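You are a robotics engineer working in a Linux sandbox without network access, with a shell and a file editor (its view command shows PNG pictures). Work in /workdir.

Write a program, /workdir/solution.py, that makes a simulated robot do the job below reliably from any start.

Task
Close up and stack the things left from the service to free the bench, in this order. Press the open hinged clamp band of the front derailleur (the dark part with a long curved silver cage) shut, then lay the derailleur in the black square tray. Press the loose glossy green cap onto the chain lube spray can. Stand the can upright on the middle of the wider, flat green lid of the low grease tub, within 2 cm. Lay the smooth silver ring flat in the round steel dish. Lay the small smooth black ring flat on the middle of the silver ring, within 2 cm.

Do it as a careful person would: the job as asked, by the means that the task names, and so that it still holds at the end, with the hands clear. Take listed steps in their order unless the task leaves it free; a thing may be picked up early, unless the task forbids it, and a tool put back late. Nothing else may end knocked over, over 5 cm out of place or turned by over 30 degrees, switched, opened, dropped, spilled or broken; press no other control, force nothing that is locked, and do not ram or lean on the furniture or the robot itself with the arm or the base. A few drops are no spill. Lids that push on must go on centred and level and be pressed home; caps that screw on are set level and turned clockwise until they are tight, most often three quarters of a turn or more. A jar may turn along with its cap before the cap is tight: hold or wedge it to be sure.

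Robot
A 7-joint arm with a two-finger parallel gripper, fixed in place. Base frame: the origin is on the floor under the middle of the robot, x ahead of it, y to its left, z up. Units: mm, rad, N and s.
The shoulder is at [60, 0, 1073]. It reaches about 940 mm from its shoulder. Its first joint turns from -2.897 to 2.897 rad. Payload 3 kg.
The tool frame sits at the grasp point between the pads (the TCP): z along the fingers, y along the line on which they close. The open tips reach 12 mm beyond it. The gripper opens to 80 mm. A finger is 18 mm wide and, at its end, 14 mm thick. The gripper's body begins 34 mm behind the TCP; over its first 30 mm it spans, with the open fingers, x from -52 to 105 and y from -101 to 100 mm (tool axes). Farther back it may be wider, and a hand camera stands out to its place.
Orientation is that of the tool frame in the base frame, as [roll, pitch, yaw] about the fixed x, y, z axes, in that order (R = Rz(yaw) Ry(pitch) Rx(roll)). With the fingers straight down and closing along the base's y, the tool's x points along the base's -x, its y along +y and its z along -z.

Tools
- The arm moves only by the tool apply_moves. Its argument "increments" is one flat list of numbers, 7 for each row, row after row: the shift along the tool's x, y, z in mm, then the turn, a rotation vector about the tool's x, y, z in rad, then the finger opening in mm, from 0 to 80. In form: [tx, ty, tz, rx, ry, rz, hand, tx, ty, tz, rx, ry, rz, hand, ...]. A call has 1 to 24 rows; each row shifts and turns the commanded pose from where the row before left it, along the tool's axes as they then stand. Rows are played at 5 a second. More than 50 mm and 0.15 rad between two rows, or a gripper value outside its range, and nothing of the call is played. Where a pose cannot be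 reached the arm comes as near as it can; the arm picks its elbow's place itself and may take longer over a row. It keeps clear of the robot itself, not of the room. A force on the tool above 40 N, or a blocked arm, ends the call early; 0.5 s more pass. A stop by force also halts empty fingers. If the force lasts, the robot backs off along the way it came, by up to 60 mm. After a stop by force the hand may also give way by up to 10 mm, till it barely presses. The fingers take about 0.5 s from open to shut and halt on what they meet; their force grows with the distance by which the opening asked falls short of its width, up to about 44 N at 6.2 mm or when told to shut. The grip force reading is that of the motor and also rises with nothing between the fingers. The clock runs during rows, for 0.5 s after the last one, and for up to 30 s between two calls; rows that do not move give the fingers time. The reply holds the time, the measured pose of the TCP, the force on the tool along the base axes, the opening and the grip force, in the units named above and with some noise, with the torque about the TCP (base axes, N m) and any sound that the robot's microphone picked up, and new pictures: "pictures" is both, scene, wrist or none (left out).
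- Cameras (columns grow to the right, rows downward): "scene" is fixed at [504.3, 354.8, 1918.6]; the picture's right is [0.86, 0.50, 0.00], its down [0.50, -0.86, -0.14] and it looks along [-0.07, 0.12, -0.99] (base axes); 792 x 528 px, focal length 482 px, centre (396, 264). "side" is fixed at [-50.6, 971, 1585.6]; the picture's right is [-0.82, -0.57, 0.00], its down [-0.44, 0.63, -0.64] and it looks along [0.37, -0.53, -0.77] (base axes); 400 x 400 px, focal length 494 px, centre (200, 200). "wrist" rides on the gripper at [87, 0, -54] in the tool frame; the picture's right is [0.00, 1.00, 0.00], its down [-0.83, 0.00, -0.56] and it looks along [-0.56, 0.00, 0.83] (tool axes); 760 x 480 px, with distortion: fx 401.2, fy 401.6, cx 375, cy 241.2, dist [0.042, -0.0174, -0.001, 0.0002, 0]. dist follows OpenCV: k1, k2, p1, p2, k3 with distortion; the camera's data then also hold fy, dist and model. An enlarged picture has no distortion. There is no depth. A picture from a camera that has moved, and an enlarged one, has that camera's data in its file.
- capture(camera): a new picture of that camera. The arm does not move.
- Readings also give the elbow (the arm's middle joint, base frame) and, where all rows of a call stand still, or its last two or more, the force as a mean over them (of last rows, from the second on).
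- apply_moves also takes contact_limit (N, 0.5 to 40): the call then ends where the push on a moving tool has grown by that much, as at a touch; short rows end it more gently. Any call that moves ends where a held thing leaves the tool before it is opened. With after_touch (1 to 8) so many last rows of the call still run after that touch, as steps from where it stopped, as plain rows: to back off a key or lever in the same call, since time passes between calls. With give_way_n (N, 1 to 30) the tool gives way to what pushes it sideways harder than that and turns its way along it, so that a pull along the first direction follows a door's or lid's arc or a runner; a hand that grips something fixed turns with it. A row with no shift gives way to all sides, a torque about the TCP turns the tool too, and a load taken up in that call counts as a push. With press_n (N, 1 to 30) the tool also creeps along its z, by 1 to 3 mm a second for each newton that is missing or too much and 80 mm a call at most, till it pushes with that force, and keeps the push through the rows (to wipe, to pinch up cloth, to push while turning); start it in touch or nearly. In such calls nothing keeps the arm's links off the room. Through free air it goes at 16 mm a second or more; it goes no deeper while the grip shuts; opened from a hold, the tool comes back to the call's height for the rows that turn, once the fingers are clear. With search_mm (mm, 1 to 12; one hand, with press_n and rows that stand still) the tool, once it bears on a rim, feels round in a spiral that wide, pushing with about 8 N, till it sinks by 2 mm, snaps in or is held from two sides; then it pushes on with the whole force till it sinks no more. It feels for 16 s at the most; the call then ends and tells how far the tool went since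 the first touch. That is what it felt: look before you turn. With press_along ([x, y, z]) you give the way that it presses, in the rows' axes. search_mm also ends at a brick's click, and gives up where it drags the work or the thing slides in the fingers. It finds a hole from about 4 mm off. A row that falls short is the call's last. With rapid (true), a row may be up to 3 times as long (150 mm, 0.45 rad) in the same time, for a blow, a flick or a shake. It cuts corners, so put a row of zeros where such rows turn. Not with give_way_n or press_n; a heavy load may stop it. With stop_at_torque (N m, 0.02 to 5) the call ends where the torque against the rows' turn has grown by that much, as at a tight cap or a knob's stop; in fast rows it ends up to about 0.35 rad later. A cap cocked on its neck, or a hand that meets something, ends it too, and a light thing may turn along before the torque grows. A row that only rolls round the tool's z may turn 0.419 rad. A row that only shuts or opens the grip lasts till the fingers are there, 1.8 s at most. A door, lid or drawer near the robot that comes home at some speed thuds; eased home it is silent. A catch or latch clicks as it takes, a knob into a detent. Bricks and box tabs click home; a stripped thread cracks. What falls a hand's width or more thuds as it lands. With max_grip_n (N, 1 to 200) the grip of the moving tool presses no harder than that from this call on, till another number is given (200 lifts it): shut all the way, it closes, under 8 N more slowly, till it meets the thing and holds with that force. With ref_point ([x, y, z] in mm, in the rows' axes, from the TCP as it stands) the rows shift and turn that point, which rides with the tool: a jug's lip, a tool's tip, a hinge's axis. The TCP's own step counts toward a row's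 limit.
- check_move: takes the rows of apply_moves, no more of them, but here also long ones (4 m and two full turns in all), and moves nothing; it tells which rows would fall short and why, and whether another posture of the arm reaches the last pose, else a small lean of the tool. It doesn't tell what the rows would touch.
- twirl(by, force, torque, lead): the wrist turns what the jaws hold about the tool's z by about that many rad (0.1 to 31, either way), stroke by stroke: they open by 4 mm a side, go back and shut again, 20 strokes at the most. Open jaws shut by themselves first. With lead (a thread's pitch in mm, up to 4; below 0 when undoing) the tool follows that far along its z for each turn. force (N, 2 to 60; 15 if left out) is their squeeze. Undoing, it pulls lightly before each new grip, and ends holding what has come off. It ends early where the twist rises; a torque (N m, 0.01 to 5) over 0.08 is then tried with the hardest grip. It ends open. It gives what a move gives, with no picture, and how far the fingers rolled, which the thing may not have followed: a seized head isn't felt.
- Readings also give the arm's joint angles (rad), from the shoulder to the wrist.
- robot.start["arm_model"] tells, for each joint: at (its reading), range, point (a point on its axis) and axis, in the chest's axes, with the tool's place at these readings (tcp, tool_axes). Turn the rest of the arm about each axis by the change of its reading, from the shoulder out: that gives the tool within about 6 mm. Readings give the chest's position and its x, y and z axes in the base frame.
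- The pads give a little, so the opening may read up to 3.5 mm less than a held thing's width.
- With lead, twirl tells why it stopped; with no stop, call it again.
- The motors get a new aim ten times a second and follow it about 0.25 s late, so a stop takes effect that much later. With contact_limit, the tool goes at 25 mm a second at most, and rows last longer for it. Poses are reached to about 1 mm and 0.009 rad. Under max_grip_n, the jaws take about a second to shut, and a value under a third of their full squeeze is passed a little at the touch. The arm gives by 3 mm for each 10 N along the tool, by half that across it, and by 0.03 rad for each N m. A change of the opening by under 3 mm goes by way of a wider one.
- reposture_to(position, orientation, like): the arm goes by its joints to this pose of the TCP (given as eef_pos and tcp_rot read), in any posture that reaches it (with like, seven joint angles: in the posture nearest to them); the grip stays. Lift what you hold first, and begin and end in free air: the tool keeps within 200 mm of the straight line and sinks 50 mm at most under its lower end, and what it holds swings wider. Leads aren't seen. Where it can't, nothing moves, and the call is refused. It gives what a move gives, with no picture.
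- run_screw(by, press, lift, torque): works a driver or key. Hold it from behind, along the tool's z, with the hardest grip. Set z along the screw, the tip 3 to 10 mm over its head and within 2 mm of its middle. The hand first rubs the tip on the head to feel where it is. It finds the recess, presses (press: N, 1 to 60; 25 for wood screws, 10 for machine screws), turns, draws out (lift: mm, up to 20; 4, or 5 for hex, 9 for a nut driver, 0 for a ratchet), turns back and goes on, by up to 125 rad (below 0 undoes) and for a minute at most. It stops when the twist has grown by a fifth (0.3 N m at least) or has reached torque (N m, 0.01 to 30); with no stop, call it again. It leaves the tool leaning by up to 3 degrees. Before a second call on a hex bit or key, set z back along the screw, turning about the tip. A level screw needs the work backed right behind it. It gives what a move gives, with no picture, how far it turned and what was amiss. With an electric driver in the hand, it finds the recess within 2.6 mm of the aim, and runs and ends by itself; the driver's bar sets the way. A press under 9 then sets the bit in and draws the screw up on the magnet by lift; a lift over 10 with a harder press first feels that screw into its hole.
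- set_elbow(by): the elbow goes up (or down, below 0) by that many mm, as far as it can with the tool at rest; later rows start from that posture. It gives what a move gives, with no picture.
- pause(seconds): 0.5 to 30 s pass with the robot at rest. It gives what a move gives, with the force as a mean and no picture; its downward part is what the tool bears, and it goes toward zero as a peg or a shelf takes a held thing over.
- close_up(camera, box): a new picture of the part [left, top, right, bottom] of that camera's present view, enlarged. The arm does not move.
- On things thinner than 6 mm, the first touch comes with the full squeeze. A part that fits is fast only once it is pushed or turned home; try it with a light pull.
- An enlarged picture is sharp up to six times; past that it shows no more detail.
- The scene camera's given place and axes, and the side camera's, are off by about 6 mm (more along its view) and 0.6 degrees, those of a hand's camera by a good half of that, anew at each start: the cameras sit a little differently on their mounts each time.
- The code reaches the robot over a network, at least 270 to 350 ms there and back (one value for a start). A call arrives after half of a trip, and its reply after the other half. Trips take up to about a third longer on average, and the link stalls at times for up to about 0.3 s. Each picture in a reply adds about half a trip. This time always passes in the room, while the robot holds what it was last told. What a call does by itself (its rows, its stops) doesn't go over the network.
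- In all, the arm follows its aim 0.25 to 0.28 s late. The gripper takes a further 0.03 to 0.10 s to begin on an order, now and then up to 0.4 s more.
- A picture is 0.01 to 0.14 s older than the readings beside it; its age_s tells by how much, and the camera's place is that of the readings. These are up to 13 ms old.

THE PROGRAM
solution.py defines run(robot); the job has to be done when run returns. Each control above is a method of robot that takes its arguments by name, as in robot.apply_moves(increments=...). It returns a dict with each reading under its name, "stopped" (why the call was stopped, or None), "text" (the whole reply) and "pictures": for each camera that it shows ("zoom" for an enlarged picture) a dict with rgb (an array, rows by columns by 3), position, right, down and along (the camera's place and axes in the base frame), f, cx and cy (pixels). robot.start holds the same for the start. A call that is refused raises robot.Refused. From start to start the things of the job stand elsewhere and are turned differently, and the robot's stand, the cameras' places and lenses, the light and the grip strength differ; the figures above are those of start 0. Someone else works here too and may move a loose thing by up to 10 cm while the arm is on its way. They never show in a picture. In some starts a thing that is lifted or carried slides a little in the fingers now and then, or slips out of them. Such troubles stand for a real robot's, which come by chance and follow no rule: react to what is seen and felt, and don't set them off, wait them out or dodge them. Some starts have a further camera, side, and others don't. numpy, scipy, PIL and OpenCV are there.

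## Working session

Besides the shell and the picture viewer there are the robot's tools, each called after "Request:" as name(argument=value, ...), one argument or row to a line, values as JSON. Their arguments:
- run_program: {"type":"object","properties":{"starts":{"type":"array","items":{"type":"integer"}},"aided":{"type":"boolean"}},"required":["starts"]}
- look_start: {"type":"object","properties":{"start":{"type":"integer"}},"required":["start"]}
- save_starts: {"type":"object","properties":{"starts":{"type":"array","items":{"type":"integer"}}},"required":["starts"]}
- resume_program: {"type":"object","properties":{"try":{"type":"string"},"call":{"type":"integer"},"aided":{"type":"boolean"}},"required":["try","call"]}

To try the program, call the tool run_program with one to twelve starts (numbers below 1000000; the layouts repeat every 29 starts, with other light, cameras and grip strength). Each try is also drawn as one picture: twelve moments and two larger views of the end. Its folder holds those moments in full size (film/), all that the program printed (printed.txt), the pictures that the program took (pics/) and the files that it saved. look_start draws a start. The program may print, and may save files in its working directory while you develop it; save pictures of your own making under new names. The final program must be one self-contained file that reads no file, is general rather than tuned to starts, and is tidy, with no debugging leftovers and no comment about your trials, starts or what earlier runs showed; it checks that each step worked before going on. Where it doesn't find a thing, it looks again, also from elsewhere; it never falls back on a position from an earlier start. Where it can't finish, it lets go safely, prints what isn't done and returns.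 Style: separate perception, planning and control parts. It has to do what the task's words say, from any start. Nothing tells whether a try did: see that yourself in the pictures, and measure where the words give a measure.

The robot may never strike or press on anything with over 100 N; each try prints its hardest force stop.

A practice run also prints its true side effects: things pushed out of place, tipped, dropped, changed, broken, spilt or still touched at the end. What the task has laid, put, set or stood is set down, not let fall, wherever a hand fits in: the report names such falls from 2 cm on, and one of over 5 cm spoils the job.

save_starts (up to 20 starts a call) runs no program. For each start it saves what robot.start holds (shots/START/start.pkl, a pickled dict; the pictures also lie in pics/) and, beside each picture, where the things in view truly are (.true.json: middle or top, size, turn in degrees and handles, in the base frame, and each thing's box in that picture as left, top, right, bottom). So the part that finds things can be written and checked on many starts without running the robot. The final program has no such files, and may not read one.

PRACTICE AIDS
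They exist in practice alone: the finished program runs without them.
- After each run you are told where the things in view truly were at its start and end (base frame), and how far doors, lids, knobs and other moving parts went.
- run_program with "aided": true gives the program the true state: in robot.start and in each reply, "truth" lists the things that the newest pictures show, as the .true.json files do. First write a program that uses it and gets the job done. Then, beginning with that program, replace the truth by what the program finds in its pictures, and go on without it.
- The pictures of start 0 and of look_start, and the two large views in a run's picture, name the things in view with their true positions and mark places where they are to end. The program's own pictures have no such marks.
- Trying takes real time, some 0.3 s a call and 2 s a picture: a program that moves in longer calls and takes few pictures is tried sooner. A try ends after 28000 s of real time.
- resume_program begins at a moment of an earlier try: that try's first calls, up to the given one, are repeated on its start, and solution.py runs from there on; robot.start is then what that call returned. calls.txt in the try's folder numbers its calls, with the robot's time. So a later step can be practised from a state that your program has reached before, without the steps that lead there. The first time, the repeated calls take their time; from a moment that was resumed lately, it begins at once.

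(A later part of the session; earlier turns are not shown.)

```bash
cd /workdir && cat src/p0_geometry.py src/p1_perception.py
```

```text
"""Clear a bicycle repair bench: derailleur, spray can with its cap, and two rings.

The file has five parts: geometry, perception, planning, control and the job itself.
Lengths are in mm, angles in rad and forces in N; poses are in the robot's base frame.
"""
import copy
import math

import cv2
import numpy as np
from scipy import fft, ndimage
from scipy.optimize import least_squares
from scipy.spatial import cKDTree
from scipy.spatial.transform import Rotation

# ======================================================================================
# Geometry
# ======================================================================================

UP = np.array([0.0, 0.0, 1.0])


def unit(v):
    v = np.asarray(v, float)
    return v / np.linalg.norm(v)


def rot(vector):
    return cv2.Rodrigues(np.asarray(vector, float))[0]


def rotvec(matrix):
    return Rotation.from_matrix(matrix).as_rotvec()


def about_z(angle):
    return rot([0.0, 0.0, angle])


def heading(angle):
    return np.array([math.cos(angle), math.sin(angle), 0.0])


def wrap(angle):
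    return (angle + math.pi) % (2 * math.pi) - math.pi


def swing(a, b):
    """The smallest rotation that takes the unit vector a to b, as a rotation vector."""
    axis = np.cross(a, b)
    sine = np.linalg.norm(axis)
    if sine < 1e-9:
        return np.zeros(3) if np.dot(a, b) > 0 else math.pi * unit(np.cross(a, [0.6, 0.8, 0.0]))
    return axis / sine * math.atan2(sine, np.dot(a, b))


def circle(radius, z, count):
    a = np.arange(count) * 2 * math.pi / count
    return np.column_stack([radius * np.cos(a), radius * np.sin(a), np.full(count, float(z))])


def lattice(*axes):
    return np.stack(np.meshgrid(*axes, indexing="ij"), -1).reshape(-1, len(axes)).astype(float)


def flat_distance(a, b):
    return math.hypot(a[0] - b[0], a[1] - b[1])


class Pose:
    """A rigid placement: position p and rotation matrix R."""

    def __init__(self, p=(0.0, 0.0, 0.0), R=None):
        self.p = np.array(p, float)
        self.R = np.eye(3) if R is None else np.array(R, float)

    def __matmul__(self, other):
        return Pose(self.p + self.R @ other.p, self.R @ other.R)

    def inverse(self):
        return Pose(-self.R.T @ self.p, self.R.T)

    def world(self, points):
        return np.asarray(points, float) @ self.R.T + self.p

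    def local(self, points):
        return (np.asarray(points, float) - self.p) @ self.R

    def shifted(self, by):
        return Pose(self.p + by, self.R)

    def raised(self, by):
        return self.shifted(UP * by)

    def at_height(self, z):
        return self.raised(z - self.p[2])

    def turned(self, vector, centre):
        turn = rot(vector)
        return Pose(centre + turn @ (self.p - centre), turn @ self.R)

    def gap(self, other):
        """Distance and angle to another pose."""
        return np.linalg.norm(self.p - other.p), np.linalg.norm(rotvec(self.R.T @ other.R))

    @property
    def axis(self):
        return self.R[:, 2]

    @property
    def tilt(self):
        return math.acos(np.clip(self.R[2, 2], -1, 1))

    @property
    def yaw(self):
        return math.atan2(self.R[1, 0], self.R[0, 0])


# ======================================================================================
# Perception: cameras, the shapes of the things, and finding those shapes in pictures
# ======================================================================================


class View:
    """One picture and its camera; mount is a measured correction of the camera's pose."""

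    def __init__(self, picture, mount=None):
        self.rgb = picture["rgb"]
        self.height, self.width = self.rgb.shape[:2]
        axes = np.column_stack([picture["right"], picture["down"], picture["along"]])
        self.given = Pose(picture["position"], Rotation.from_matrix(axes).as_matrix())
        self.pose = self.given @ (mount or Pose())
        self.focal = np.array([picture["f"], picture.get("fy", picture["f"])])
        self.centre = np.array([picture["cx"], picture["cy"]]) - 0.5
        self.distortion = picture.get("dist")
        self.usable = np.zeros((self.height, self.width), np.float32)
        self.usable[3:-3, 3:-3] = 1
        self.tone = np.log(self.rgb.astype(np.float32) + 15)
        self._slopes = None

    def project(self, points):
        c = self.pose.local(points)
        n = c[..., :2] / np.maximum(c[..., 2:], 1.0)
        if self.distortion is not None:
            k1, k2, p1, p2 = self.distortion[:4]
            x, y = n[..., 0], n[..., 1]
            r = np.minimum(x * x + y * y, 2.0)
            gain = 1 + k1 * r + k2 * r * r
            n = np.stack([x * gain + 2 * p1 * x * y + p2 * (r + 2 * x * x),
                          y * gain + 2 * p2 * x * y + p1 * (r + 2 * y * y)], -1)
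        return n * self.focal + self.centre

    def on_plane(self, pixels, z):
        n = (np.asarray(pixels, float).reshape(-1, 2) - self.centre) / self.focal
        if self.distortion is not None:
            n = cv2.undistortPoints(n[:, None], np.eye(3), np.array(self.distortion, float))[:, 0]
        rays = np.column_stack([n, np.ones(len(n))]) @ self.pose.R.T
        return self.pose.p + rays * ((z - self.pose.p[2]) / np.minimum(rays[:, 2:], -1e-3))

    def mm_per_pixel(self, points):
        return np.maximum(self.pose.local(points)[..., 2], 1.0) / self.focal[0]

    @staticmethod
    def sample(image, pixels):
        grid = np.clip(pixels, -9, 9000).astype(np.float32)
        grid = grid if grid.ndim == 3 else grid[:, None]
        values = cv2.remap(image, grid, None, cv2.INTER_LINEAR)
        return values.reshape(pixels.shape[:-1] + image.shape[2:])

    def sees(self, pixels):
        return self.sample(self.usable, pixels) > 0.99

    def hide(self, points, margin=4):
        """Leave out the part of the picture that the hull of these points covers."""
        points = points[self.pose.local(points)[:, 2] > 8]
        if len(points) > 2:
            hull = cv2.convexHull(np.clip(self.project(points), -4000, 4000).astype(np.int32))
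            cv2.fillConvexPoly(self.usable, hull, 0)
            cv2.polylines(self.usable, [hull], True, 0, 2 * margin)

    def colours(self, points):
        """The colours at those of the points that are in view."""
        pixels = self.project(points)
        return self.sample(self.rgb, pixels)[self.sees(pixels)].astype(float) + 1

    @property
    def slopes(self):
        if self._slopes is None:
            self._slopes = tone_slopes(self.tone, 0.8)
        return self._slopes

    def from_above(self, corner, cells, step):
        """The picture laid flat on a level plane: its tones, and where they are usable."""
        grid = lattice(np.arange(cells[0]), np.arange(cells[1]), [0]) * step + corner
        pixels = self.project(grid).reshape(cells[0], cells[1], 2)
        shrink = step / float(np.median(self.mm_per_pixel(grid[::97])))
        tone = cv2.GaussianBlur(self.tone, (0, 0), 0.4 * shrink) if shrink > 1.2 else self.tone
        return self.sample(tone, pixels), self.sees(pixels)


def tone_slopes(tone, sigma):
    """Slopes of the three colour tones along the columns and along the rows."""
    smooth = cv2.GaussianBlur(tone, (0, 0), sigma)
    return cv2.Scharr(smooth, -1, 1, 0, scale=1 / 32), cv2.Scharr(smooth, -1, 0, 1, scale=1 / 32)


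# ---------------------------------------------------------------------------- shapes


def trace(corners, spacing, closed=True):
    """Points and tangents along a polyline."""
    corners = np.asarray(corners, float)
    if closed:
        corners = np.vstack([corners, corners[:1]])
    steps = np.diff(corners, axis=0)
    ends = np.cumsum(np.linalg.norm(steps, axis=1))
    along = np.arange(spacing / 2, ends[-1], spacing)
    side = np.searchsorted(ends, along)
    tangents = steps[side] / np.linalg.norm(steps[side], axis=1, keepdims=True)
    return corners[side + 1] - tangents * (ends[side] - along)[:, None], tangents


def level(corners, z):
    return np.column_stack([np.asarray(corners, float), np.full(len(corners), float(z))])


def oval(x, y, short, long, degrees, z):
    return Pose([x, y, z], about_z(math.radians(degrees))).world(circle(0.5, 0, 24) * [short, long, 1])


def rounded_box(half_x, half_y, radius, z):
    arc = circle(radius, 0, 24)
    return np.vstack([arc[np.arange(6 * k, 6 * k + 7) % 24] + [sx * (half_x - radius), sy * (half_y - radius), z]
                      for k, (sx, sy) in enumerate([(1, 1), (-1, 1), (-1, -1), (1, -1)])])


def joined(traces):
    return np.vstack([t[0] for t in traces]), np.vstack([t[1] for t in traces])


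class Turned:
    """A round thing: its section as (radius, height) corners, with the origin under its foot.

    rims are the circles that show as edges, walls the stretches whose outline shows, and
    marks the circles that are looked for from above.
    """

    def __init__(self, name, section, rims, walls, marks, looks_right):
        self.name, self.rims, self.walls, self.looks_right = name, rims, walls, looks_right
        self.radius, self.height = np.max(section, axis=0)
        self.turns, self.step = [0.0], min(1.6, self.radius / 14)
        self.marks = [(z, trace(circle(r, 0, 72), 0.7), 1.0) for r, z in marks]
        self.hull = np.vstack([circle(r, z, 20) for r, z in section if r > 0])
        self.parts = [self.hull]
        outline = np.vstack([section, trace(level(section, 0), 11)[0][:, :2]])
        self.skin = np.vstack([circle(r, z, 1 + int(0.7 * r)) for r, z in outline])
        solid = np.zeros((int(self.height * 4) + 17, int(self.radius * 4) + 17), np.uint8)
        cv2.fillPoly(solid, [np.round(np.array(section) * 4 + 8).astype(np.int32)], 1)
        self._solid = solid > 0

    def blocks(self, points, eye, start=1.5):
        """Which of the points (own frame) the thing's own body hides from the eye."""
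        rays = eye - points
        rays /= np.linalg.norm(rays, axis=1, keepdims=True)
        along = np.arange(start, math.hypot(2 * self.radius, self.height), 1.0)
        q = points[:, None] + rays[:, None] * along[None, :, None]
        row = np.clip(q[..., 2] * 4 + 8.5, 0, self._solid.shape[0] - 1).astype(int)
        column = np.clip(np.hypot(q[..., 0], q[..., 1]) * 4 + 8.5, 0, self._solid.shape[1] - 1).astype(int)
        return self._solid[row, column].sum(1) > 1

    def edges(self, eye):
        """Points and tangents (own frame) of the edges that show from the eye."""
        points, tangents = joined([trace(circle(r, z, 72), 1.2 + r / 25) for r, z in self.rims])
        outward = points * [1, 1, 0] / np.hypot(points[:, :1], points[:, 1:2])
        hidden = self.blocks(points + 0.5 * outward, eye) & self.blocks(points - 0.5 * outward, eye)
        traces = [(points[~hidden], tangents[~hidden])]
        away, bearing = math.hypot(eye[0], eye[1]), math.atan2(eye[1], eye[0])
        for r0, z0, r1, z1 in self.walls:
            cosine = (r0 + (r1 - r0) * (eye[2] - z0) / (z1 - z0)) / max(away, 1e-6)
            for side in (-1, 1) if abs(cosine) < 0.95 else ():
                out = heading(bearing + side * math.acos(cosine))
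                line, along = trace([out * r0 + UP * z0, out * r1 + UP * z1], 2.0, closed=False)
                hidden = self.blocks(line + out, eye)
                traces.append((line[~hidden], along[~hidden]))
        return joined(traces)


class Outlined:
    """A thing known by lines on it; marks are the level ones that are looked for from above."""

    def __init__(self, name, lines, marks, parts, turns, step, looks_right):
        self.name, self.marks, self.turns, self.step, self.looks_right = name, marks, turns, step, looks_right
        self.parts = parts
        self.hull = self.skin = np.vstack(parts)
        self._edges = joined(lines)
        self.radius = np.hypot(self.hull[:, 0], self.hull[:, 1]).max()
        self.height = self.hull[:, 2].max()

    def edges(self, eye):
        return self._edges


def brightness(view, pose, points):
    colours = view.colours(pose.world(points))
    return colours.mean(1) if len(colours) > 3 else np.full(1, np.nan)


def is_green(colours):
    return (colours[..., 1] > 1.16 * colours[..., 0] + 3) & (colours[..., 1] > 1.06 * colours[..., 2] + 2)


def green_share(view, pose, points):
    colours = view.colours(pose.world(points))
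    return is_green(colours).mean() if len(colours) > 3 else np.nan


def disc(radius, z):
    return np.vstack([circle(radius * k / 4, z, 10 * k) for k in range(1, 5)])


def looks_black_ring(view, pose):
    """Its glossy top may shine, so it is told by being thin: the ground shows in and around it."""
    close, apart = (np.median(brightness(view, pose, circle(r, 10, 40))) for r in (21, 28))
    hole = np.percentile(brightness(view, pose, disc(10, 10)), 80)
    return 0.68 < close / apart < 1.05 and 0.78 < close / hole < 1.45


def looks_silver_ring(view, pose):
    band = brightness(view, pose, circle(18.5, 12, 40))
    around = np.median(brightness(view, pose, circle(31, 6, 40)))
    return np.percentile(band, 20) > 0.5 * around and not green_share(view, pose, circle(18.5, 12, 40)) > 0.3


def looks_dish(view, pose):
    return np.median(brightness(view, pose, disc(50, 13))) > 0.8 * np.median(brightness(view, pose, circle(88, 20, 60)))


def looks_cap(view, pose):
    return green_share(view, pose, disc(24, 30)) > 0.55


def looks_tub(view, pose):
    return green_share(view, pose, circle(38, 49, 60)) > 0.8


def looks_can(view, pose):
    nozzle = np.median(brightness(view, pose, disc(6, 161)))
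    return nozzle > 70 and not green_share(view, pose, disc(24, 142)) > 0.4


def looks_capped_can(view, pose):
    return green_share(view, pose, disc(24, 160)) > 0.55


def looks_tray(view, pose):
    inside = np.median(brightness(view, pose, lattice(np.arange(-70, 71, 14), np.arange(-84, 85, 14), [25])))
    return inside < 0.75 * np.median(brightness(view, pose, trace(rounded_box(108, 124, 20, 25), 8)[0]))


def looks_derailleur(view, pose):
    return np.median(brightness(view, pose, lattice([-6, 0, 6, 12], np.arange(-42, 25, 5), [12]))) < 170


def ring_shape(name, inner, outer, height, looks_right):
    section = [(inner, 0), (outer, 0), (outer, height), (inner, height)]
    top = [(inner, height), (outer, height)]
    return Turned(name, section, top + [(outer, 0)], [(outer, 0, outer, height)], top, looks_right)


BLACK_RING = ring_shape("black ring", 14.5, 17.35, 9.8, looks_black_ring)
SILVER_RING = ring_shape("silver ring", 14.5, 22.1, 11.8, looks_silver_ring)
DISH_FLOOR = 13.2
DISH = Turned("steel dish", [(0, 0), (64, 0), (74.2, 41.6), (72, 41.6), (63.2, 12.7), (0, 12.7)],
              [(74.2, 41.6), (63.2, 12.7)], [], [(74.2, 41.6), (63.2, 12.7)], looks_dish)
CAP = Turned("green cap", [(0, 0), (32.8, 0), (32.0, 42), (28.5, 45.5), (0, 45.5)],
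             [(32.7, 0), (31.5, 43)], [(32.7, 0, 32.0, 42)], [(31.5, 43)], looks_cap)
TUB = Turned("grease tub", [(0, 0), (39, 0), (39, 35), (43, 35), (43, 47.5), (42, 49), (0, 49)],
             [(42.5, 48.6), (38.9, 1.5)], [(39, 0, 39, 35)], [(42.5, 48.5)], looks_tub)
< truncated lines 379-442 >
... + 29], [-36])])
    return [hull * [1, side, 1] for side in (-1, 1) for hull in (tip, shank)]


# ---------------------------------------------------------------------------- fitting


def edge_profiles(view, points, tangents, offsets):
    """Edge strength across the projected edges, at offsets in mm, for the points in view."""
    pixels = view.project(points)
    along = view.project(points + 0.3 * tangents) - pixels
    scale = view.mm_per_pixel(points)
    length = np.linalg.norm(along, axis=1)
    keep = view.sees(pixels) & (length * scale > 0.05)
    if not keep.any():
        return keep, None, None, None, None
    pixels, scale, along = pixels[keep], scale[keep], along[keep] / length[keep, None]
    normals = along[:, ::-1] * [1, -1]
    spots = pixels[:, None] + normals[:, None] * (offsets[None, :] / scale[:, None])[..., None]
    gx, gy = (view.sample(slope, spots) for slope in view.slopes)
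    across = np.linalg.norm(gx * normals[:, None, :1] + gy * normals[:, None, 1:], axis=2)
    askew = np.linalg.norm(gx * along[:, None, :1] + gy * along[:, None, 1:], axis=2)
    return keep, pixels, normals, scale, np.maximum(across - 1.5 * askew, 0) * view.sees(spots)


def saturated(strength):
    return strength ** 2 / (strength ** 2 + 0.025 ** 2)


def support(view, points, tangents, slack=0.5):
    """How well the picture bears out these edges (0 to 1), and the share of them in view."""
    slack = max(slack, 0.7 * float(np.median(view.mm_per_pixel(points))))
    keep, _, _, _, strength = edge_profiles(view, points, tangents, np.linspace(-slack, slack, 5))
    return (float(saturated(strength.max(1)).mean()) if keep.any() else 0.0), float(keep.mean())


def shape_support(view, shape, pose):
    points, tangents = shape.edges(pose.local(view.pose.p))
    return support(view, pose.world(points), tangents @ pose.R.T)


def edge_matches(view, shape, pose, reach):
    """For the shape's edge points, the nearest clear edge of the picture within reach."""
    points, tangents = shape.edges(pose.local(view.pose.p))
    if len(points) < 8:
        return None
    reach = max(reach, 1.5 * float(view.mm_per_pixel(pose.world(points.mean(0)))))
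    offsets = np.linspace(-reach, reach, 31)
    keep, pixels, normals, scale, strength = edge_profiles(view, pose.world(points), tangents @ pose.R.T, offsets)
    if keep.sum() < 8:
        return None
    before, at, after = strength[:, :-2], strength[:, 1:-1], strength[:, 2:]
    merit = ((at > before) & (at >= after)) * np.sqrt(at) * saturated(at) * np.exp(-(offsets[1:-1] / reach) ** 2)
    rows, best = np.arange(len(at)), merit.argmax(1)
    before, at, after = before[rows, best], at[rows, best], after[rows, best]
    fraction = np.clip(0.5 * (after - before) / np.maximum(2 * at - before - after, 1e-9), -0.5, 0.5)
    shift = (offsets[1:-1][best] + fraction * (offsets[1] - offsets[0])) / scale
    weight = np.sqrt(saturated(at)) * (merit[rows, best] > 0) * scale
    return view, points[keep], pixels + normals * shift[:, None], normals * weight[:, None]


def fit_shape(views, shape, pose, moves=None, reaches=(3.0, 1.5, 0.8)):
    """Move the shape onto the pictures' edges, on its support unless other moves are given.

    moves has a row (shift, turn) in the base frame for each way in which the shape may move.
    """
    if moves is None:
        moves = np.eye(6)[[0, 1] if isinstance(shape, Turned) and abs(pose.axis[2]) > 0.9 else [0, 1, 5]]
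    for reach in reaches:
        matches = [m for m in (edge_matches(view, shape, pose, reach) for view in views) if m]
        if not matches:
            break
        middle = pose.world([0, 0, shape.height / 2])

        def moved(x):
            change = x @ moves
            return pose.turned(change[3:] / 40, middle).shifted(change[:3])

        def misfit(x):
            trial = moved(x)
            terms = [((view.project(trial.world(points)) - pixels) * normals).sum(1)
                     for view, points, pixels, normals in matches]
            return np.concatenate(terms + [0.03 * x])

        pose = moved(least_squares(misfit, np.zeros(len(moves)), loss="cauchy", f_scale=reach / 4, max_nfev=25).x)
    return pose


SURE_MATCH = 0.6


class Sighting:
    """Where a shape was seen: its score in the search, its edges' match and the share in view."""

    def __init__(self, view, shape, pose, score=0.0):
        self.pose, self.score = pose, score
        self.match, self.share = shape_support(view, shape, pose)


def direction_field(view, corner, cells, step):
    """Edges of the picture laid flat, as complex numbers at twice their normal's angle."""
    tone, usable = view.from_above(corner, cells, step)
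    along_y, along_x = tone_slopes(tone, 0.9)
    doubled = ((along_x + 1j * along_y) ** 2).sum(2)
    usable = cv2.erode(usable.astype(np.uint8), np.ones((5, 5)))
    return (doubled / (np.abs(doubled) + 0.035 ** 2) * usable).astype(np.complex64)


def search_upright(view, shape, low, high, base, count=4):
    """The likeliest upright poses of the shape on a support at height base, within a box."""
    step = max(shape.step, 0.75 * float(view.mm_per_pixel(np.append((low + high) / 2, base))))
    pad = shape.radius + 4 * step
    corner = np.array([low[0] - pad, low[1] - pad, base])
    cells = [fft.next_fast_len(int((high[k] - low[k] + 2 * pad) / step)) for k in (0, 1)]
    fields = {z: fft.fft2(direction_field(view, corner + UP * z, cells, step)) for z in {m[0] for m in shape.marks}}
    total = sum(weight for _, _, weight in shape.marks)
    best, best_turn = np.full(cells, -1.0, np.float32), np.zeros(cells, np.float32)
    for turn in shape.turns:
        R, product = about_z(turn), 0
        for z, (points, tangents), weight in shape.marks:
            cell = np.round(points @ R.T / step).astype(int)
            t = tangents @ R.T
            stencil = np.zeros(cells, np.complex64)
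            np.add.at(stencil, (cell[:, 0], cell[:, 1]), -(t[:, 0] + 1j * t[:, 1]) ** 2 * weight / total / len(t))
            product = product + fields[z] * np.conj(fft.fft2(stencil))
        score = fft.ifft2(product).real
        best_turn[score > best] = turn
        best = np.maximum(best, score)
    edge = int(pad / step)
    inner = np.zeros(cells, bool)
    inner[edge:-edge, edge:-edge] = True
    peaks = np.argwhere(inner & (best > 0.2) & (best == ndimage.maximum_filter(best, int(14 / step))))
    found = []
    for i, j in sorted(peaks, key=lambda cell: -best[cell[0], cell[1]])[:30]:
        pose = Pose(corner + [i * step, j * step, 0], about_z(best_turn[i, j]))
        sighting = Sighting(view, shape, fit_shape([view], shape, pose), float(best[i, j]))
        if shape.looks_right(view, sighting.pose):
            found.append(sighting)
            if len(found) == count:
                break
    return sorted(found, key=lambda s: -s.match - s.score)


def band_opening(view, pose):
    """The angle by which the derailleur's band stands open in the picture."""
    angles = np.radians(np.arange(0, 111, 10))
    edges = [band_edges(angle) for angle in angles]
    return angles[np.argmax([support(view, pose.world(p), t @ pose.R.T)[0] for p, t in edges])]


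def held_pose(view, shape, expected, tool):
    """Where a held thing is: between the pads it can only slide and turn about their line."""
    x, y, z = tool.R.T
    moves = np.array([[*x, 0, 0, 0], [*z, 0, 0, 0], [0, 0, 0, *y]])
    best = still = Sighting(view, shape, expected)
    for reaches in (3.0, 1.5, 0.8), (10.0, 6.0, 3.0, 1.5, 0.8):
        trial = Sighting(view, shape, fit_shape([view], shape, expected, moves, reaches))
        if trial.match > best.match + (0.08 if best is still else 0.02):
            best = trial
    return best.pose


def clutter(view, centre, half):
    """Points of a level square at which the picture shows the edges of things."""
    corner = centre - [half, half, 0]
    tone, usable = view.from_above(corner, (int(half * 2), int(half * 2)), 1.0)
    strength = np.hypot(*tone_slopes(tone, 1.0)).mean(2) * cv2.erode(usable.astype(np.uint8), np.ones((7, 7)))
    if not strength.any():
        return np.zeros((0, 3))
    busy = strength > 3 * np.percentile(strength[strength > 0], 40) + 0.025
    cells = np.argwhere(cv2.blur(busy.astype(np.float32), (3, 3))[::3, ::3] > 0.3) * 3
    return level(cells, 0) + corner


# ---------------------------------------------------------------------------- calibration


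def peak_offset(scores):
    """The place of the highest score, between cells, and how firm it is in each direction."""
    i, j = np.unravel_index(scores.argmax(), scores.shape)
    if scores[i, j] < 0.7 or min(i, j) == 0 or max(i, j) == len(scores) - 1:
        return None
    q = scores[i - 1:i + 2, j - 1:j + 2]
    cross = (q[2, 2] + q[0, 0] - q[0, 2] - q[2, 0]) / 4
    bend = -np.array([[q[2, 1] + q[0, 1] - 2 * q[1, 1], cross], [cross, q[1, 2] + q[1, 0] - 2 * q[1, 1]]])
    firmness, directions = np.linalg.eigh(bend)
    if firmness[0] < 1e-4:
        return None
    fraction = np.linalg.solve(bend, [q[2, 1] - q[0, 1], q[1, 2] - q[1, 0]]) / 2
    if np.abs(fraction).max() > 1.5:
        return None
    return np.array([i, j]) - len(scores) // 2 + fraction, (directions * np.sqrt(firmness / firmness[1])).T


def grain_ties(views, centre, reach, half=220, patch=16):
    """Pairs of rays from two pictures that meet the same spot of the bench's grain."""
    corner, flats, ties = centre - [half, half, 0], [], []
    for view in views:
        tone, usable = view.from_above(corner, (2 * half, 2 * half), 1.0)
        grey = tone.mean(2)
        dark = ndimage.maximum_filter(grey < np.percentile(grey, 80) - 0.7, 9)
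        grain = cv2.GaussianBlur(grey, (0, 0), 0.8) - cv2.GaussianBlur(grey, (0, 0), 4)
        flats.append((view, grain, ndimage.minimum_filter(usable & ~dark, 2 * patch)))
    spots = lattice(*[np.arange(patch + reach, 2 * half - patch - reach, 20)] * 2).astype(int)
    for k, (first, grain, plain) in enumerate(flats):
        for second, other, also_plain in flats[k + 1:]:
            for i, j in spots[(plain & also_plain)[spots[:, 0], spots[:, 1]]]:
                wide = patch + reach
                peak = peak_offset(cv2.matchTemplate(other[i - wide:i + wide, j - wide:j + wide],
                                                     grain[i - patch:i + patch, j - patch:j + patch],
                                                     cv2.TM_CCOEFF_NORMED))
                if peak:
                    spot = corner + [i, j, 0]
                    rays = first.pose.local(spot), second.pose.local(spot + [*peak[0], 0])
                    ties.append(([first.given.p, second.given.p], [first.given.R, second.given.R], rays, peak[1]))
    return [np.array(column) for column in zip(*ties)]


def calibrate(views, centre):
    """The hand camera's mount correction and the bench's height, or None if they stay unsure."""
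    x = np.append(np.zeros(6), centre[2])
    for reach in (28, 5):
        for view in views:
            view.pose = view.given @ Pose(x[:3], rot(x[3:6] / 300))
        ties = grain_ties(views, np.append(centre[:2], x[6]), reach)
        if not ties or len(ties[0]) < 40:
            return None
        places, axes, rays, firmness = ties

        def misfit(y):
            eyes = places + axes @ y[:3]
            lines = np.einsum("nkij,nkj->nki", axes, rays @ rot(y[3:6] / 300).T)
            spots = (eyes + lines * (y[6] - eyes[..., 2:]) / lines[..., 2:])[..., :2]
            return np.append(np.einsum("nij,nj->ni", firmness, spots[:, 0] - spots[:, 1]), 0.02 * y[:6])

        for scale in (3.0, 1.0, 0.3):
            x = least_squares(misfit, x, loss="cauchy", f_scale=scale).x
    if np.median(np.abs(misfit(x))) > 0.3:
        return None
    return Pose(x[:3], rot(x[3:6] / 300)), x[6]


# ---------------------------------------------------------------------------- the bench

CARRIERS = {TRAY: (TRAY_FLOOR, 85), DISH: (DISH_FLOOR, 60), TUB: (TUB.height, 32), SILVER_RING: (SILVER_RING.height, 14)}
MAY_REST_ON = {DERAILLEUR: [TRAY], CAP: [DISH, TUB], CAPPED_CAN: [TUB], SILVER_RING: [DISH],
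               BLACK_RING: [DISH, SILVER_RING]}


class Bench:
    """What is known of the bench: its height, and where each thing was last seen."""

    def __init__(self):
        self.height = 760.0  # A usual workbench, until calibration has measured this one.
        self.poses = {}

    def set_height(self, height):
        self.poses = {shape: pose.raised(height - self.height) for shape, pose in self.poses.items()}
        self.height = height

    def supports(self, shape):
        """The top, middle and radius of each known thing on which this shape may rest."""
        return [(self.poses[c].p[2] + CARRIERS[c][0], self.poses[c].p, CARRIERS[c][1])
                for c in MAY_REST_ON.get(shape, []) if c in self.poses]

    def rest_height(self, shape, point):
        return max([self.height] + [top for top, middle, radius in self.supports(shape)
                                    if flat_distance(point, middle) < radius])

    def candidates(self, view, shape, low, high):
        """Sightings of the shape within a box, on the bench or on what may carry it."""
        found = search_upright(view, shape, low, high, self.height)
        for top, middle, radius in self.supports(shape):
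            if np.all(middle[:2] + radius > low) and np.all(middle[:2] - radius < high):
                found += search_upright(view, shape, middle[:2] - radius, middle[:2] + radius, top, 2)
        return [s for s in found if abs(self.rest_height(shape, s.pose.p) - s.pose.p[2]) < 1]

    def leads(self, view, shape, middle, reach):
        """Likely places of the shape in a far picture, the likeliest first."""
        corners = view.on_plane(lattice([0, view.width], [0, view.height]), self.height)[:, :2]
        low, high = np.maximum(corners.min(0), middle[:2] - reach), np.minimum(corners.max(0), middle[:2] + reach)
        if np.any(high - low < 50):
            return []
        found = [s for s in self.candidates(view, shape, low, high) if flat_distance(s.pose.p, middle) < reach]
        return sorted([s for s in found if s.match + s.score > 1.1], key=lambda s: -s.match - s.score)

    def recognise(self, view, shape, around, reach):
        """Look for the shape near a point of a close picture, and note where it is."""
        found = [s for s in self.candidates(view, shape, around[:2] - reach, around[:2] + reach) if s.share > 0.5]
        if shape in self.poses:
            again = Sighting(view, shape, fit_shape([view], shape, self.poses[shape]))
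            if again.share > 0.12 and again.match > max([s.match - 0.03 for s in found] + [0]):
                found = [again]
        best = max(found, key=lambda s: s.match, default=None)
        if best is None or best.match < SURE_MATCH:
            return None
        self.poses[shape] = best.pose
        return best.pose
```

```bash
cd /workdir && sed -n 255,328p src/p1_perception.py
```

```text
DISH = Turned("steel dish", [(0, 0), (64, 0), (74.2, 41.6), (72, 41.6), (63.2, 12.7), (0, 12.7)],
              [(74.2, 41.6), (63.2, 12.7)], [], [(74.2, 41.6), (63.2, 12.7)], looks_dish)
CAP = Turned("green cap", [(0, 0), (32.8, 0), (32.0, 42), (28.5, 45.5), (0, 45.5)],
             [(32.7, 0), (31.5, 43)], [(32.7, 0, 32.0, 42)], [(31.5, 43)], looks_cap)
TUB = Turned("grease tub", [(0, 0), (39, 0), (39, 35), (43, 35), (43, 47.5), (42, 49), (0, 49)],
             [(42.5, 48.6), (38.9, 1.5)], [(39, 0, 39, 35)], [(42.5, 48.5)], looks_tub)
CAN = Turned("spray can", [(0, 0), (32.6, 0), (32.6, 125), (24, 141), (16.5, 146), (16.5, 149.5), (8, 149.5),
                           (8, 161.5), (0, 161.5)],
             [(32.7, 0), (32.5, 124), (16.2, 149.4), (13.1, 149.5), (7.8, 160)], [(32.6, 3, 32.6, 123)],
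             [(32.6, 2), (32.5, 124), (16.2, 149.5), (13.1, 149.5), (7.8, 160)], looks_can)
CAP_SEAT = 130.3
CAPPED_CAN = Turned("capped spray can", [(0, 0), (32.6, 0), (32.6, 172.3), (28.5, 175.8), (0, 175.8)],
                    [(32.6, 0), (32.8, CAP_SEAT), (31.7, 172.8)], [(32.6, 3, 32.6, 123), (32.8, CAP_SEAT, 32, 172)],
                    [(31.7, 173), (32.6, 2)], looks_capped_can)

TRAY_FLOOR, TRAY_RIM, TRAY_INSIDE = 3.5, 34.0, (73.0, 88.0)
TRAY = Outlined("black tray",
                [trace(rounded_box(87.5, 102.8, 13, TRAY_RIM), 4), trace(rounded_box(81.7, 97, 13, TRAY_RIM), 8)],
                [(TRAY_RIM, trace(rounded_box(87.5, 102.8, 13, 0), 1.5), 1.0)],
                [np.vstack([trace(rounded_box(73 + k, 88 + k, 13, z), 8)[0] for k, z in [(3, 3), (9, 34), (15, 34)]])],
                np.radians(np.arange(0, 180, 3)), 2.5, looks_tray)

# The derailleur's frame: z up from its foot, x along the clamp's hinge towards the cage.
HINGE = np.array([-27.0, -22.7, 17.0])
BAND_CENTRE, BAND_RADIUS, BAND_WIDTH = np.array([-27.0, -4.7, 17.3]), 17.2, 16.0
CAGE_TOP = [(-1.4, -85.5), (-4.9, -78.9), (18.6, -65.5), (21.5, -57.5), (34.9, -37.5), (45.2, -13.1), (49.9, 13.2),
            (47.2, 31.4), (37.7, 44.3), (40.4, 52.0), (51.8, 53.2), (65.2, 48.9), (69.1, 42.2), (66.0, 8.0),
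            (56.9, -27.5), (40.5, -56.0), (19.8, -74.9)]
CAGE_HOLES = [(51.3, 43.0, 6.1, 21.9, 77), (56.6, 19.4, 8.0, 20.6, 4), (54.1, -6.2, 6.6, 6.6, 0),
              (50.3, -23.9, 6.7, 6.7, 0), (37.9, -45.8, 9.8, 24.8, 144)]
CAGE_LOW = [(-16.2, -92.0), (-20.2, -84.8), (3.8, -70.7), (6.3, -62.4), (19.5, -41.5), (29.5, -15.0), (34.3, 11.0),
            (31.8, 27.0), (22.3, 40.0), (25.0, 48.5)]
FOOT = [(-12.5, -30), (-9, -43), (-3, -50.5), (4, -52.2), (11, -50), (17, -42), (22, -30), (26, -10), (26, 5),
        (22, 18), (16, 29), (8, 34), (0, 34)]
CABLE_ARM = [(34, 52), (31, 62), (29.5, 75), (30.5, 88), (34.5, 102), (38, 114), (38, 126)]


def derailleur_shape():
    cage = [level(CAGE_TOP, 51.7)] + [oval(*hole, 51.7) for hole in CAGE_HOLES]
    screws = [oval(-3.5, y, 7.4, 7.4, 0, 27.5) for y in (12, 27.3)]
    low = trace(level(CAGE_LOW, 34.5), 2.0, closed=False)
    foot = trace(level(FOOT, 6), 2.0, closed=False)
    lines = [trace(loop, 1.5) for loop in cage + screws + [oval(4.7, -9.6, 15.2, 15.2, 0, 5.5)]] + [low, foot]
    marks = [(51.7, joined([trace(loop, 1.0) for loop in cage]), 3.0), (34.5, low, 1.0)]
    top, under, base, arm = (trace(level(line, z), 8)[0] for line, z in
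                             [(CAGE_TOP, 52), (CAGE_LOW, 33), (FOOT, 0), (CABLE_ARM, 36)])
    parts = [np.vstack([top, under, base]), np.vstack([arm - [4, 0, 0], arm + [4, 0, 5]]),
             lattice([-35, -19], [-24, -12, 0, 12, 22], [0, 17, 34])]
    return Outlined("derailleur", lines, marks, parts, np.radians(np.arange(0, 360, 4)), 1.6, looks_derailleur)


DERAILLEUR = derailleur_shape()


def band_edges(angle):
    """The edges of the clamp's hinged half (derailleur's frame) when it is open by the angle."""
    arc = [BAND_CENTRE - HINGE + BAND_RADIUS * np.array([0, math.cos(a), math.sin(a)])
           for a in np.radians(np.arange(170, 14, -5))]
    side, lug = np.array([BAND_WIDTH / 2, 0, 0]), np.array([0, 45.0, 4.5])
    points, tangents = joined([trace(np.vstack([arc, lug]) + k * side, 1.0, closed=False) for k in (-1, 1)]
                              + [trace([lug - side, lug + side], 0.7, closed=False)])
    hinge = Pose(HINGE, rot([angle, 0, 0]))
    return hinge.world(points), tangents @ hinge.R.T


def finger_hulls(opening):
    """Corners (tool frame) of the tip and of the shank of each finger."""
    half = opening / 2
    tip = lattice([-9.5, 9.5], [half - 1, half + 14], [-8, 11])
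    shank = np.vstack([lattice([-10, 10], [half, half + 15], [-6]), lattice([-11, 11], [half + 3, half + 29], [-36])])
    return [hull * [1, side, 1] for side in (-1, 1) for hull in (tip, shank)]


# ---------------------------------------------------------------------------- fitting
```

```bash
cd /workdir && cat src/p2_planning.py
```

```text
# ======================================================================================
# Planning: what the arm reaches, what the hand clears, and how things are held and placed
# ======================================================================================

FINGER_TIP, PALM = 12.0, 34.0
CLUTTER_HEIGHT, TRAVEL_HEIGHT, REACH = 45.0, 265.0, 1000.0
BEARINGS = np.radians(np.arange(0, 360, 15))


def tool_axes(bearing, lean=0.0):
    """Fingers down, the camera's side towards the bearing; lean tips the fingers that way."""
    return about_z(bearing) @ rot([0.0, -lean, 0.0]) @ np.diag([1.0, -1.0, -1.0])


class ArmModel:
    """The arm's joints: which tool poses it reaches with its elbow up, and the ways between them."""

    def __init__(self, start):
        model, chest = start["arm_model"], np.array(start["chest position"])
        self.angles, self.limits = np.array(model["at"]), np.array(model["range"])
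        self.points, self.axes = np.array(model["point"]) + chest, [unit(a) for a in model["axis"]]
        self.tool = Pose(np.array(model["tcp"]) + chest, np.array(model["tool_axes"]).T)
        self.shoulder, self.middle_roll = self.points[0], self.limits[6].mean()

    def forward(self, angles):
        """The tool's pose, and a point on and the direction of each joint's axis."""
        moved, points, axes = Pose(), [], []
        for point, axis, change in zip(self.points, self.axes, angles - self.angles):
            points.append(moved.world(point))
            axes.append(moved.R @ axis)
            turn = rot(axis * change)
            moved = moved @ Pose(point - turn @ point, turn)
        return moved @ self.tool, np.array(points), np.array(axes)

    def solve(self, pose):
        """Joint angles for a tool pose with the upper arm unturned, or None."""
        _, azimuth, _, _, _, roll = self.split(pose)
        angles = np.array([azimuth, 0.5, 0.0, 1.7, 0.0, 0.8, roll])
        low, high = self.limits[:, 0] + 0.08, self.limits[:, 1] - 0.08
        low[3], low[5] = 0.6, 0.12
        for _ in range(25):
            tool, points, axes = self.forward(angles)
            error = np.append((pose.p - tool.p) / 300, cv2.Rodrigues(pose.R @ tool.R.T)[0])
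            if np.linalg.norm(error) < 2e-3:
                return angles
            jacobian = np.vstack([np.cross(axes, tool.p - points).T / 300, axes.T]) * [1, 1, 0, 1, 1, 1, 1]
            step = jacobian.T @ np.linalg.solve(jacobian @ jacobian.T + 1e-3 * np.eye(6), error)
            angles = np.clip(angles + step * min(1.0, 0.5 / np.abs(step).max()), low, high)
        return None

    def strain(self, pose):
        """A cost that grows as the pose takes the joints near their ends; infinite beyond them."""
        q = self.solve(pose)
        if q is None:
            return math.inf
        excess = [1.5 * (abs(q[6] - self.middle_roll) - 1.9), 5 * (1.1 - q[3]), 3 * (0.5 - q[5]), abs(q[4]) - 0.8]
        return float(np.sum(np.maximum(excess, 0) ** 2))

    def split(self, pose):
        """A tool pose as radius, azimuth, height, two angles of lean and the wrist's roll."""
        x, y, _ = pose.p - self.shoulder
        azimuth = math.atan2(y, x)
        R = about_z(-azimuth) @ pose.R
        lean = swing(-UP, R[:, 2])
        roll = math.pi - Pose(R=rot(-lean) @ R).yaw
        return np.array([math.hypot(x, y), azimuth, pose.p[2], *lean[:2], wrap(roll - self.middle_roll) + self.middle_roll])

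    def join(self, parts):
        radius, azimuth, z, lean_x, lean_y, roll = parts
        R = about_z(azimuth) @ rot([lean_x, lean_y, 0.0]) @ tool_axes(math.pi - roll)
        return Pose(self.shoulder + radius * heading(azimuth), R).at_height(z)

    def between(self, start, end, shares):
        a, b = self.split(start), self.split(end)
        return [self.join(a + (b - a) * share) for share in shares]

    def leg(self, start, end, pace):
        """Poses from start to end, at most pace apart, that ease in and out."""
        marks = self.between(start, end, np.linspace(0, 1, 7))
        shift, turn = 6 * np.max([a.gap(b) for a, b in zip(marks, marks[1:])], axis=0)
        count = max(1, math.ceil(math.pi / 2 * max(shift / pace, turn / 0.14)))
        return self.between(start, end, (1 - np.cos(np.arange(1, count + 1) * math.pi / count)) / 2)

    def leaned_out(self, pose, angle):
        """The pose with the fingers tipped away from the shoulder, which adds to the reach."""
        return pose.turned(angle * heading(self.split(pose)[1] - math.pi / 2), pose.p)


class Hold:
    """A thing in the hand: its shape, its pose in the tool's frame, and where it was taken."""

    def __init__(self, shape, pose, origin=None):
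        self.shape, self.pose, self.origin = shape, pose, origin

    def tool_for(self, thing):
        return thing @ self.pose.inverse()


def hand_boxes(opening):
    """The hand as boxes (low corner, high corner) in the tool's frame: fingers, then the rest."""
    fingers = [(hull.min(0), hull.max(0)) for hull in finger_hulls(opening)]
    body = [((-33, -102, -105), (33, 102, -PALM)), ((-54, -40, -105), (0, 40, -PALM - 4)),
            ((0, -50, -95), (106, 50, -PALM)), ((-55, -55, -215), (55, 55, -105)), ((-95, -95, -330), (95, 95, -165))]
    return np.array(fingers + body, float)


def box_distances(boxes, points):
    """The distance from each box to each point."""
    beyond = np.maximum(np.maximum(boxes[:, :1] - points, points - boxes[:, 1:]), 0)
    return np.linalg.norm(beyond, axis=2)


def round_grips(shape, leans):
    """Ways to hold an upright round thing from above: (cost, TCP in the thing's frame)."""
    grips = []
    for lean in leans:
        depth = min(23.0, (PALM - 4 - 32 * math.sin(lean)) / math.cos(lean))
        lowest = FINGER_TIP * math.cos(lean) + 9 * math.sin(lean) + 1.5
        grips.append((4 * lean, Pose([0, 0, max(shape.height - depth, lowest)], tool_axes(0, lean))))
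    return grips


CLAMP_SIDES = [tool_axes(math.pi / 2), tool_axes(-math.pi / 2)]
GRIPS = {DERAILLEUR: [(0.0, Pose([HINGE[0], -14, 24], R)) for R in CLAMP_SIDES],
         CAP: round_grips(CAP, [0, 0.15, 0.3, 0.42, 0.54, 0.66]),
         CAPPED_CAN: round_grips(CAPPED_CAN, [0, 0.15, 0.3, 0.42, 0.54, 0.66]),
         SILVER_RING: round_grips(SILVER_RING, [0, 0.15]), BLACK_RING: round_grips(BLACK_RING, [0, 0.15])}
GRIP_WIDTH = {DERAILLEUR: BAND_WIDTH, CAP: 65.0, CAPPED_CAN: 65.0, SILVER_RING: 44.2, BLACK_RING: 34.7}
GRIP_PLAY = {DERAILLEUR: 10.0, CAP: 15.0, CAPPED_CAN: 15.0, SILVER_RING: 14.0, BLACK_RING: 14.0}


def band_stroke():
    """TCP points (derailleur's frame) at which the shut fingers swing the band nearly shut.

    The fingers' near edge first pushes the lug over the top; their far edge then bears on the bow.
    """
    lug = [Pose(HINGE, rot([a, 0, 0])).world([0, 39, 4]) + [0, -9, 12.5] for a in np.radians(np.arange(100, 39, -5))]
    bow = [Pose(HINGE, rot([-a, 0, 0])).world([0, 11, 28.5]) + [0, 9, 12.5] for a in np.radians(np.arange(5, 36, 5))]
    return [lug[0] - [0, 7.5, 0.7]] + lug + bow


BAND_PRESSED = BAND_CENTRE + UP * (BAND_RADIUS + 12.8)


class Planner:
    """Chooses tool poses and routes from what is known of the bench."""

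    def __init__(self, model, bench):
        self.model, self.bench = model, bench

    def surroundings(self, near, reach, without=()):
        skins = [pose.world(shape.skin) for shape, pose in self.bench.poses.items()
                 if shape not in without and flat_distance(pose.p, near) < reach + shape.radius]
        return np.vstack(skins + [np.full((1, 3), 1e5)])

    def crowding(self, tool, opening, without, litter=None):
        """A cost for how near the hand comes to other things, at a pose and on the way down to it."""
        boxes, points = hand_boxes(opening), self.surroundings(tool.p, 350, without)
        gap = min(box_distances(boxes, tool.raised(rise).local(points)).min() for rise in (0, 40, 90, 150))
        cost = math.inf if gap < 1.5 else 6 * max(0.0, 1 - gap / 35) ** 3
        if litter is not None and len(litter):
            gaps = box_distances(boxes[[0, 2]], tool.local(level(litter[:, :2], tool.p[2]))).min(0)
            cost += min(3.0, 0.2 * np.maximum(0, 1 - gaps / 10).sum())
        return cost

    def best(self, options, start, opening, without, litter=None):
        """The cheapest of the options (cost, tool pose, ...), with its whole cost first."""
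        roll = self.model.split(start)[5]
        ranked = sorted([(option[0] + 0.15 * abs(self.model.split(option[1])[5] - roll), k)
                         for k, option in enumerate(options)])
        best = (math.inf,)
        for cost, k in ranked:
            tool = options[k][1]
            for extra in (lambda: self.model.strain(tool), lambda: self.crowding(tool, opening, without, litter),
                          lambda: self.model.strain(tool.at_height(max(tool.p[2], self.bench.height + TRAVEL_HEIGHT)))):
                if cost < best[0]:
                    cost += extra()
            if cost < best[0]:
                best = (cost, *options[k][1:])
        return best

    def leaning(self, tools, costs=None):
        """Options for tool poses that may be tipped a little where the arm is short of reach."""
        return [(cost + 25 * angle, self.model.leaned_out(tool, angle))
                for tool, cost in zip(tools, costs or [0.0] * len(tools)) for angle in (0.0, 0.08, 0.16)]

    def pick(self, shape, grip, start, litter=None):
        """The cost and the tool pose for taking the thing with this grip."""
        pose = self.bench.poses[shape]
        if isinstance(shape, Turned):
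            options = [(0.0, Pose(pose.p, about_z(bearing)) @ grip) for bearing in BEARINGS]
        else:
            options = self.leaning([pose @ grip])
        return self.best(options, start, GRIP_WIDTH[shape] + GRIP_PLAY[shape], [shape], litter)

    def centred(self, hold, target, rise, start):
        """The cost and the tool pose for setting a round thing on the target's middle."""
        pose = self.bench.poses[target]
        options = [(0.0, hold.tool_for(Pose(pose.p + UP * rise, about_z(bearing)))) for bearing in BEARINGS]
        return self.best(options, start, GRIP_WIDTH[hold.shape] + GRIP_PLAY[hold.shape], [hold.shape, target])

    def in_tray(self, hold, wheels, start):
        """The cost and the tool pose for laying the derailleur on a free part of the tray's floor."""
        tray = self.bench.poses[TRAY]
        fingers = hold.pose.local(lattice([-10, 10], [-32, -14, 14, 32], [0]))
        low = np.vstack([DERAILLEUR.skin[DERAILLEUR.skin[:, 2] < 1], fingers, lattice([0, 12], [-36, -18, 0, 18], [0])])
        high = DERAILLEUR.skin[DERAILLEUR.skin[:, 2] > 30]
        body = hold.pose.local(np.vstack([lattice([-33, 33], [-102, 102], [0]), lattice([106], [-50, 50], [0])]))
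        places = lattice(np.arange(-45, 46, 5), np.arange(-60, 61, 5), [0])
        nearest = cKDTree(np.vstack([wheels[:, :2], [[1e4, 1e4]]]))
        tools, costs = [], []
        for turn in np.radians(np.arange(0, 360, 10)):
            foot, cage, hand = (places[:, None, :2] + (part @ about_z(turn).T)[:, :2] for part in (low, high, body))
            cost = (np.maximum(np.abs(foot) - TRAY_INSIDE + 10, 0).max((1, 2)) * 1.0
                    + np.maximum(9 - nearest.query(foot)[0], 0).sum(1) * 0.3
                    + np.maximum(np.abs(cage) - TRAY_INSIDE - 4, 0).max((1, 2)) * 0.06
                    + np.maximum(np.abs(hand) - TRAY_INSIDE - 35, 0).max((1, 2)) * 0.02
                    + np.linalg.norm(places, axis=1) * 0.01)
            ranges = np.linalg.norm((tray.world(places + about_z(turn) @ hold.pose.inverse().p) - self.model.shoulder)[:, :2], axis=1)
            for k in {cost.argmin(), (cost + np.maximum(ranges - 765, 0) * 0.1).argmin()}:
                tools.append(hold.tool_for(tray @ Pose(places[k] + UP * TRAY_FLOOR, about_z(turn))))
                costs.append(cost[k])
        return self.best(self.leaning(tools, costs), start, GRIP_WIDTH[DERAILLEUR] + 10, [DERAILLEUR, TRAY])

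    def back(self, hold, start):
        """The cost and the tool pose for setting a held thing down where it was taken."""
        turns = BEARINGS if isinstance(hold.shape, Turned) else [0.0]
        options = [(0.0, hold.tool_for(hold.origin @ Pose(R=about_z(turn)))) for turn in turns]
        return self.best(options, start, GRIP_WIDTH[hold.shape] + GRIP_PLAY[hold.shape], [hold.shape])

    def lookout(self, goal, rise, hold):
        """The pose for a last look from above the goal; a leaning hand looks past its load."""
        sideways = goal.axis * [1, 1, 0] if hold else np.zeros(3)
        return goal.raised(rise).shifted(-130 * sideways * (np.linalg.norm(sideways) > 0.1))

    def grip(self, shape, place, start):
        """The grip that serves best both for taking the thing and for the given way of placing it."""
        best, best_cost = None, math.inf
        for cost, grip in GRIPS[shape]:
            if cost < best_cost:
                cost += self.pick(shape, grip, start)[0]
            if cost < best_cost:
                cost += place(Hold(shape, grip.inverse()))[0]
            if cost < best_cost:
                best, best_cost = grip, cost
        return best

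    def band_press(self, start):
        """The cost and the tool pose at which the stroke on the band begins."""
        pose = self.bench.poses[DERAILLEUR]
        return self.best(self.leaning([pose @ Pose(band_stroke()[0], R) for R in CLAMP_SIDES]), start, 0, [DERAILLEUR])

    def viewpoint(self, point, camera, sight, axes):
        """The tool pose at travel height from which the point lies along sight (camera's frame)."""
        line = axes @ camera.R @ unit(sight)
        pose = Pose(point - axes @ camera.p, axes)
        return pose.shifted(line * (max(self.bench.height + TRAVEL_HEIGHT, point[2] + 170) - pose.p[2]) / line[2])

    def view_of(self, point, camera, start, held):
        """The cost and a tool pose from which the hand camera sees the point; held things stay level."""
        if held:
            axes = [(0.0, about_z(bearing) @ start.R) for bearing in BEARINGS]
        else:
            axes = [(2 * abs(lean), tool_axes(bearing, lean)) for bearing in BEARINGS for lean in (0, 0.3, -0.25)]
        sight = [0, -0.35 if held else -0.1, 1]
        return self.best([(cost, self.viewpoint(point, camera, sight, R)) for cost, R in axes], start, 80, self.bench.poses)

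    def calibration_views(self, point, camera):
        """Tool poses that show a point of the bench under well different rolls and leans."""
        back = self.model.split(Pose(point, tool_axes(0)))[1] + math.pi
        poses = []
        for roll, lean in (-2.6, 0.5), (-1.4, 0.0), (1.3, 0.25), (0.0, 0.0):
            trials = [self.viewpoint(point, camera, [0, -0.1, 1], tool_axes(back - roll * share, lean))
                      for share in (1.0, 0.8, 0.6, 0.4)]
            poses += [pose for pose in trials if self.model.strain(pose) < 1][:1]
        return poses

    def sweep(self):
        """Points that together cover the bench within reach, nearest to the known things first."""
        points = [self.model.shoulder * [1, 1, 0] + radius * heading(azimuth) + UP * self.bench.height
                  for radius in (480, 760) for azimuth in np.arange(-1.5, 1.9, 240 / radius)]
        known = [pose.p for pose in self.bench.poses.values()] or [points[0]]
        return sorted(points, key=lambda point: min(flat_distance(point, other) for other in known))

    def crossing_height(self, start, goal, opening, hold):
        """The height at which the hand goes across: high when empty, low but clear with a load."""
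        height = max(start.p[2], goal.p[2])
        if hold is None:
            return max(height, self.bench.height + TRAVEL_HEIGHT)
        way = self.model.between(start, goal, np.linspace(0, 1, 4 + int(flat_distance(start.p, goal.p) / 25)))
        load = hold.pose.world(hold.shape.hull)
        boxes = np.vstack([hand_boxes(opening), [[load.min(0), load.max(0)]]])
        sunk = max(pose.p[2] - pose.world(load)[:, 2].min() for pose in way)
        height = max(height, self.bench.height + CLUTTER_HEIGHT + sunk)
        points = self.surroundings(start.p, 2000, [hold.shape])
        while min(box_distances(boxes, pose.at_height(height).local(points)).min() for pose in way) < 9:
            height += 10
        return height
```

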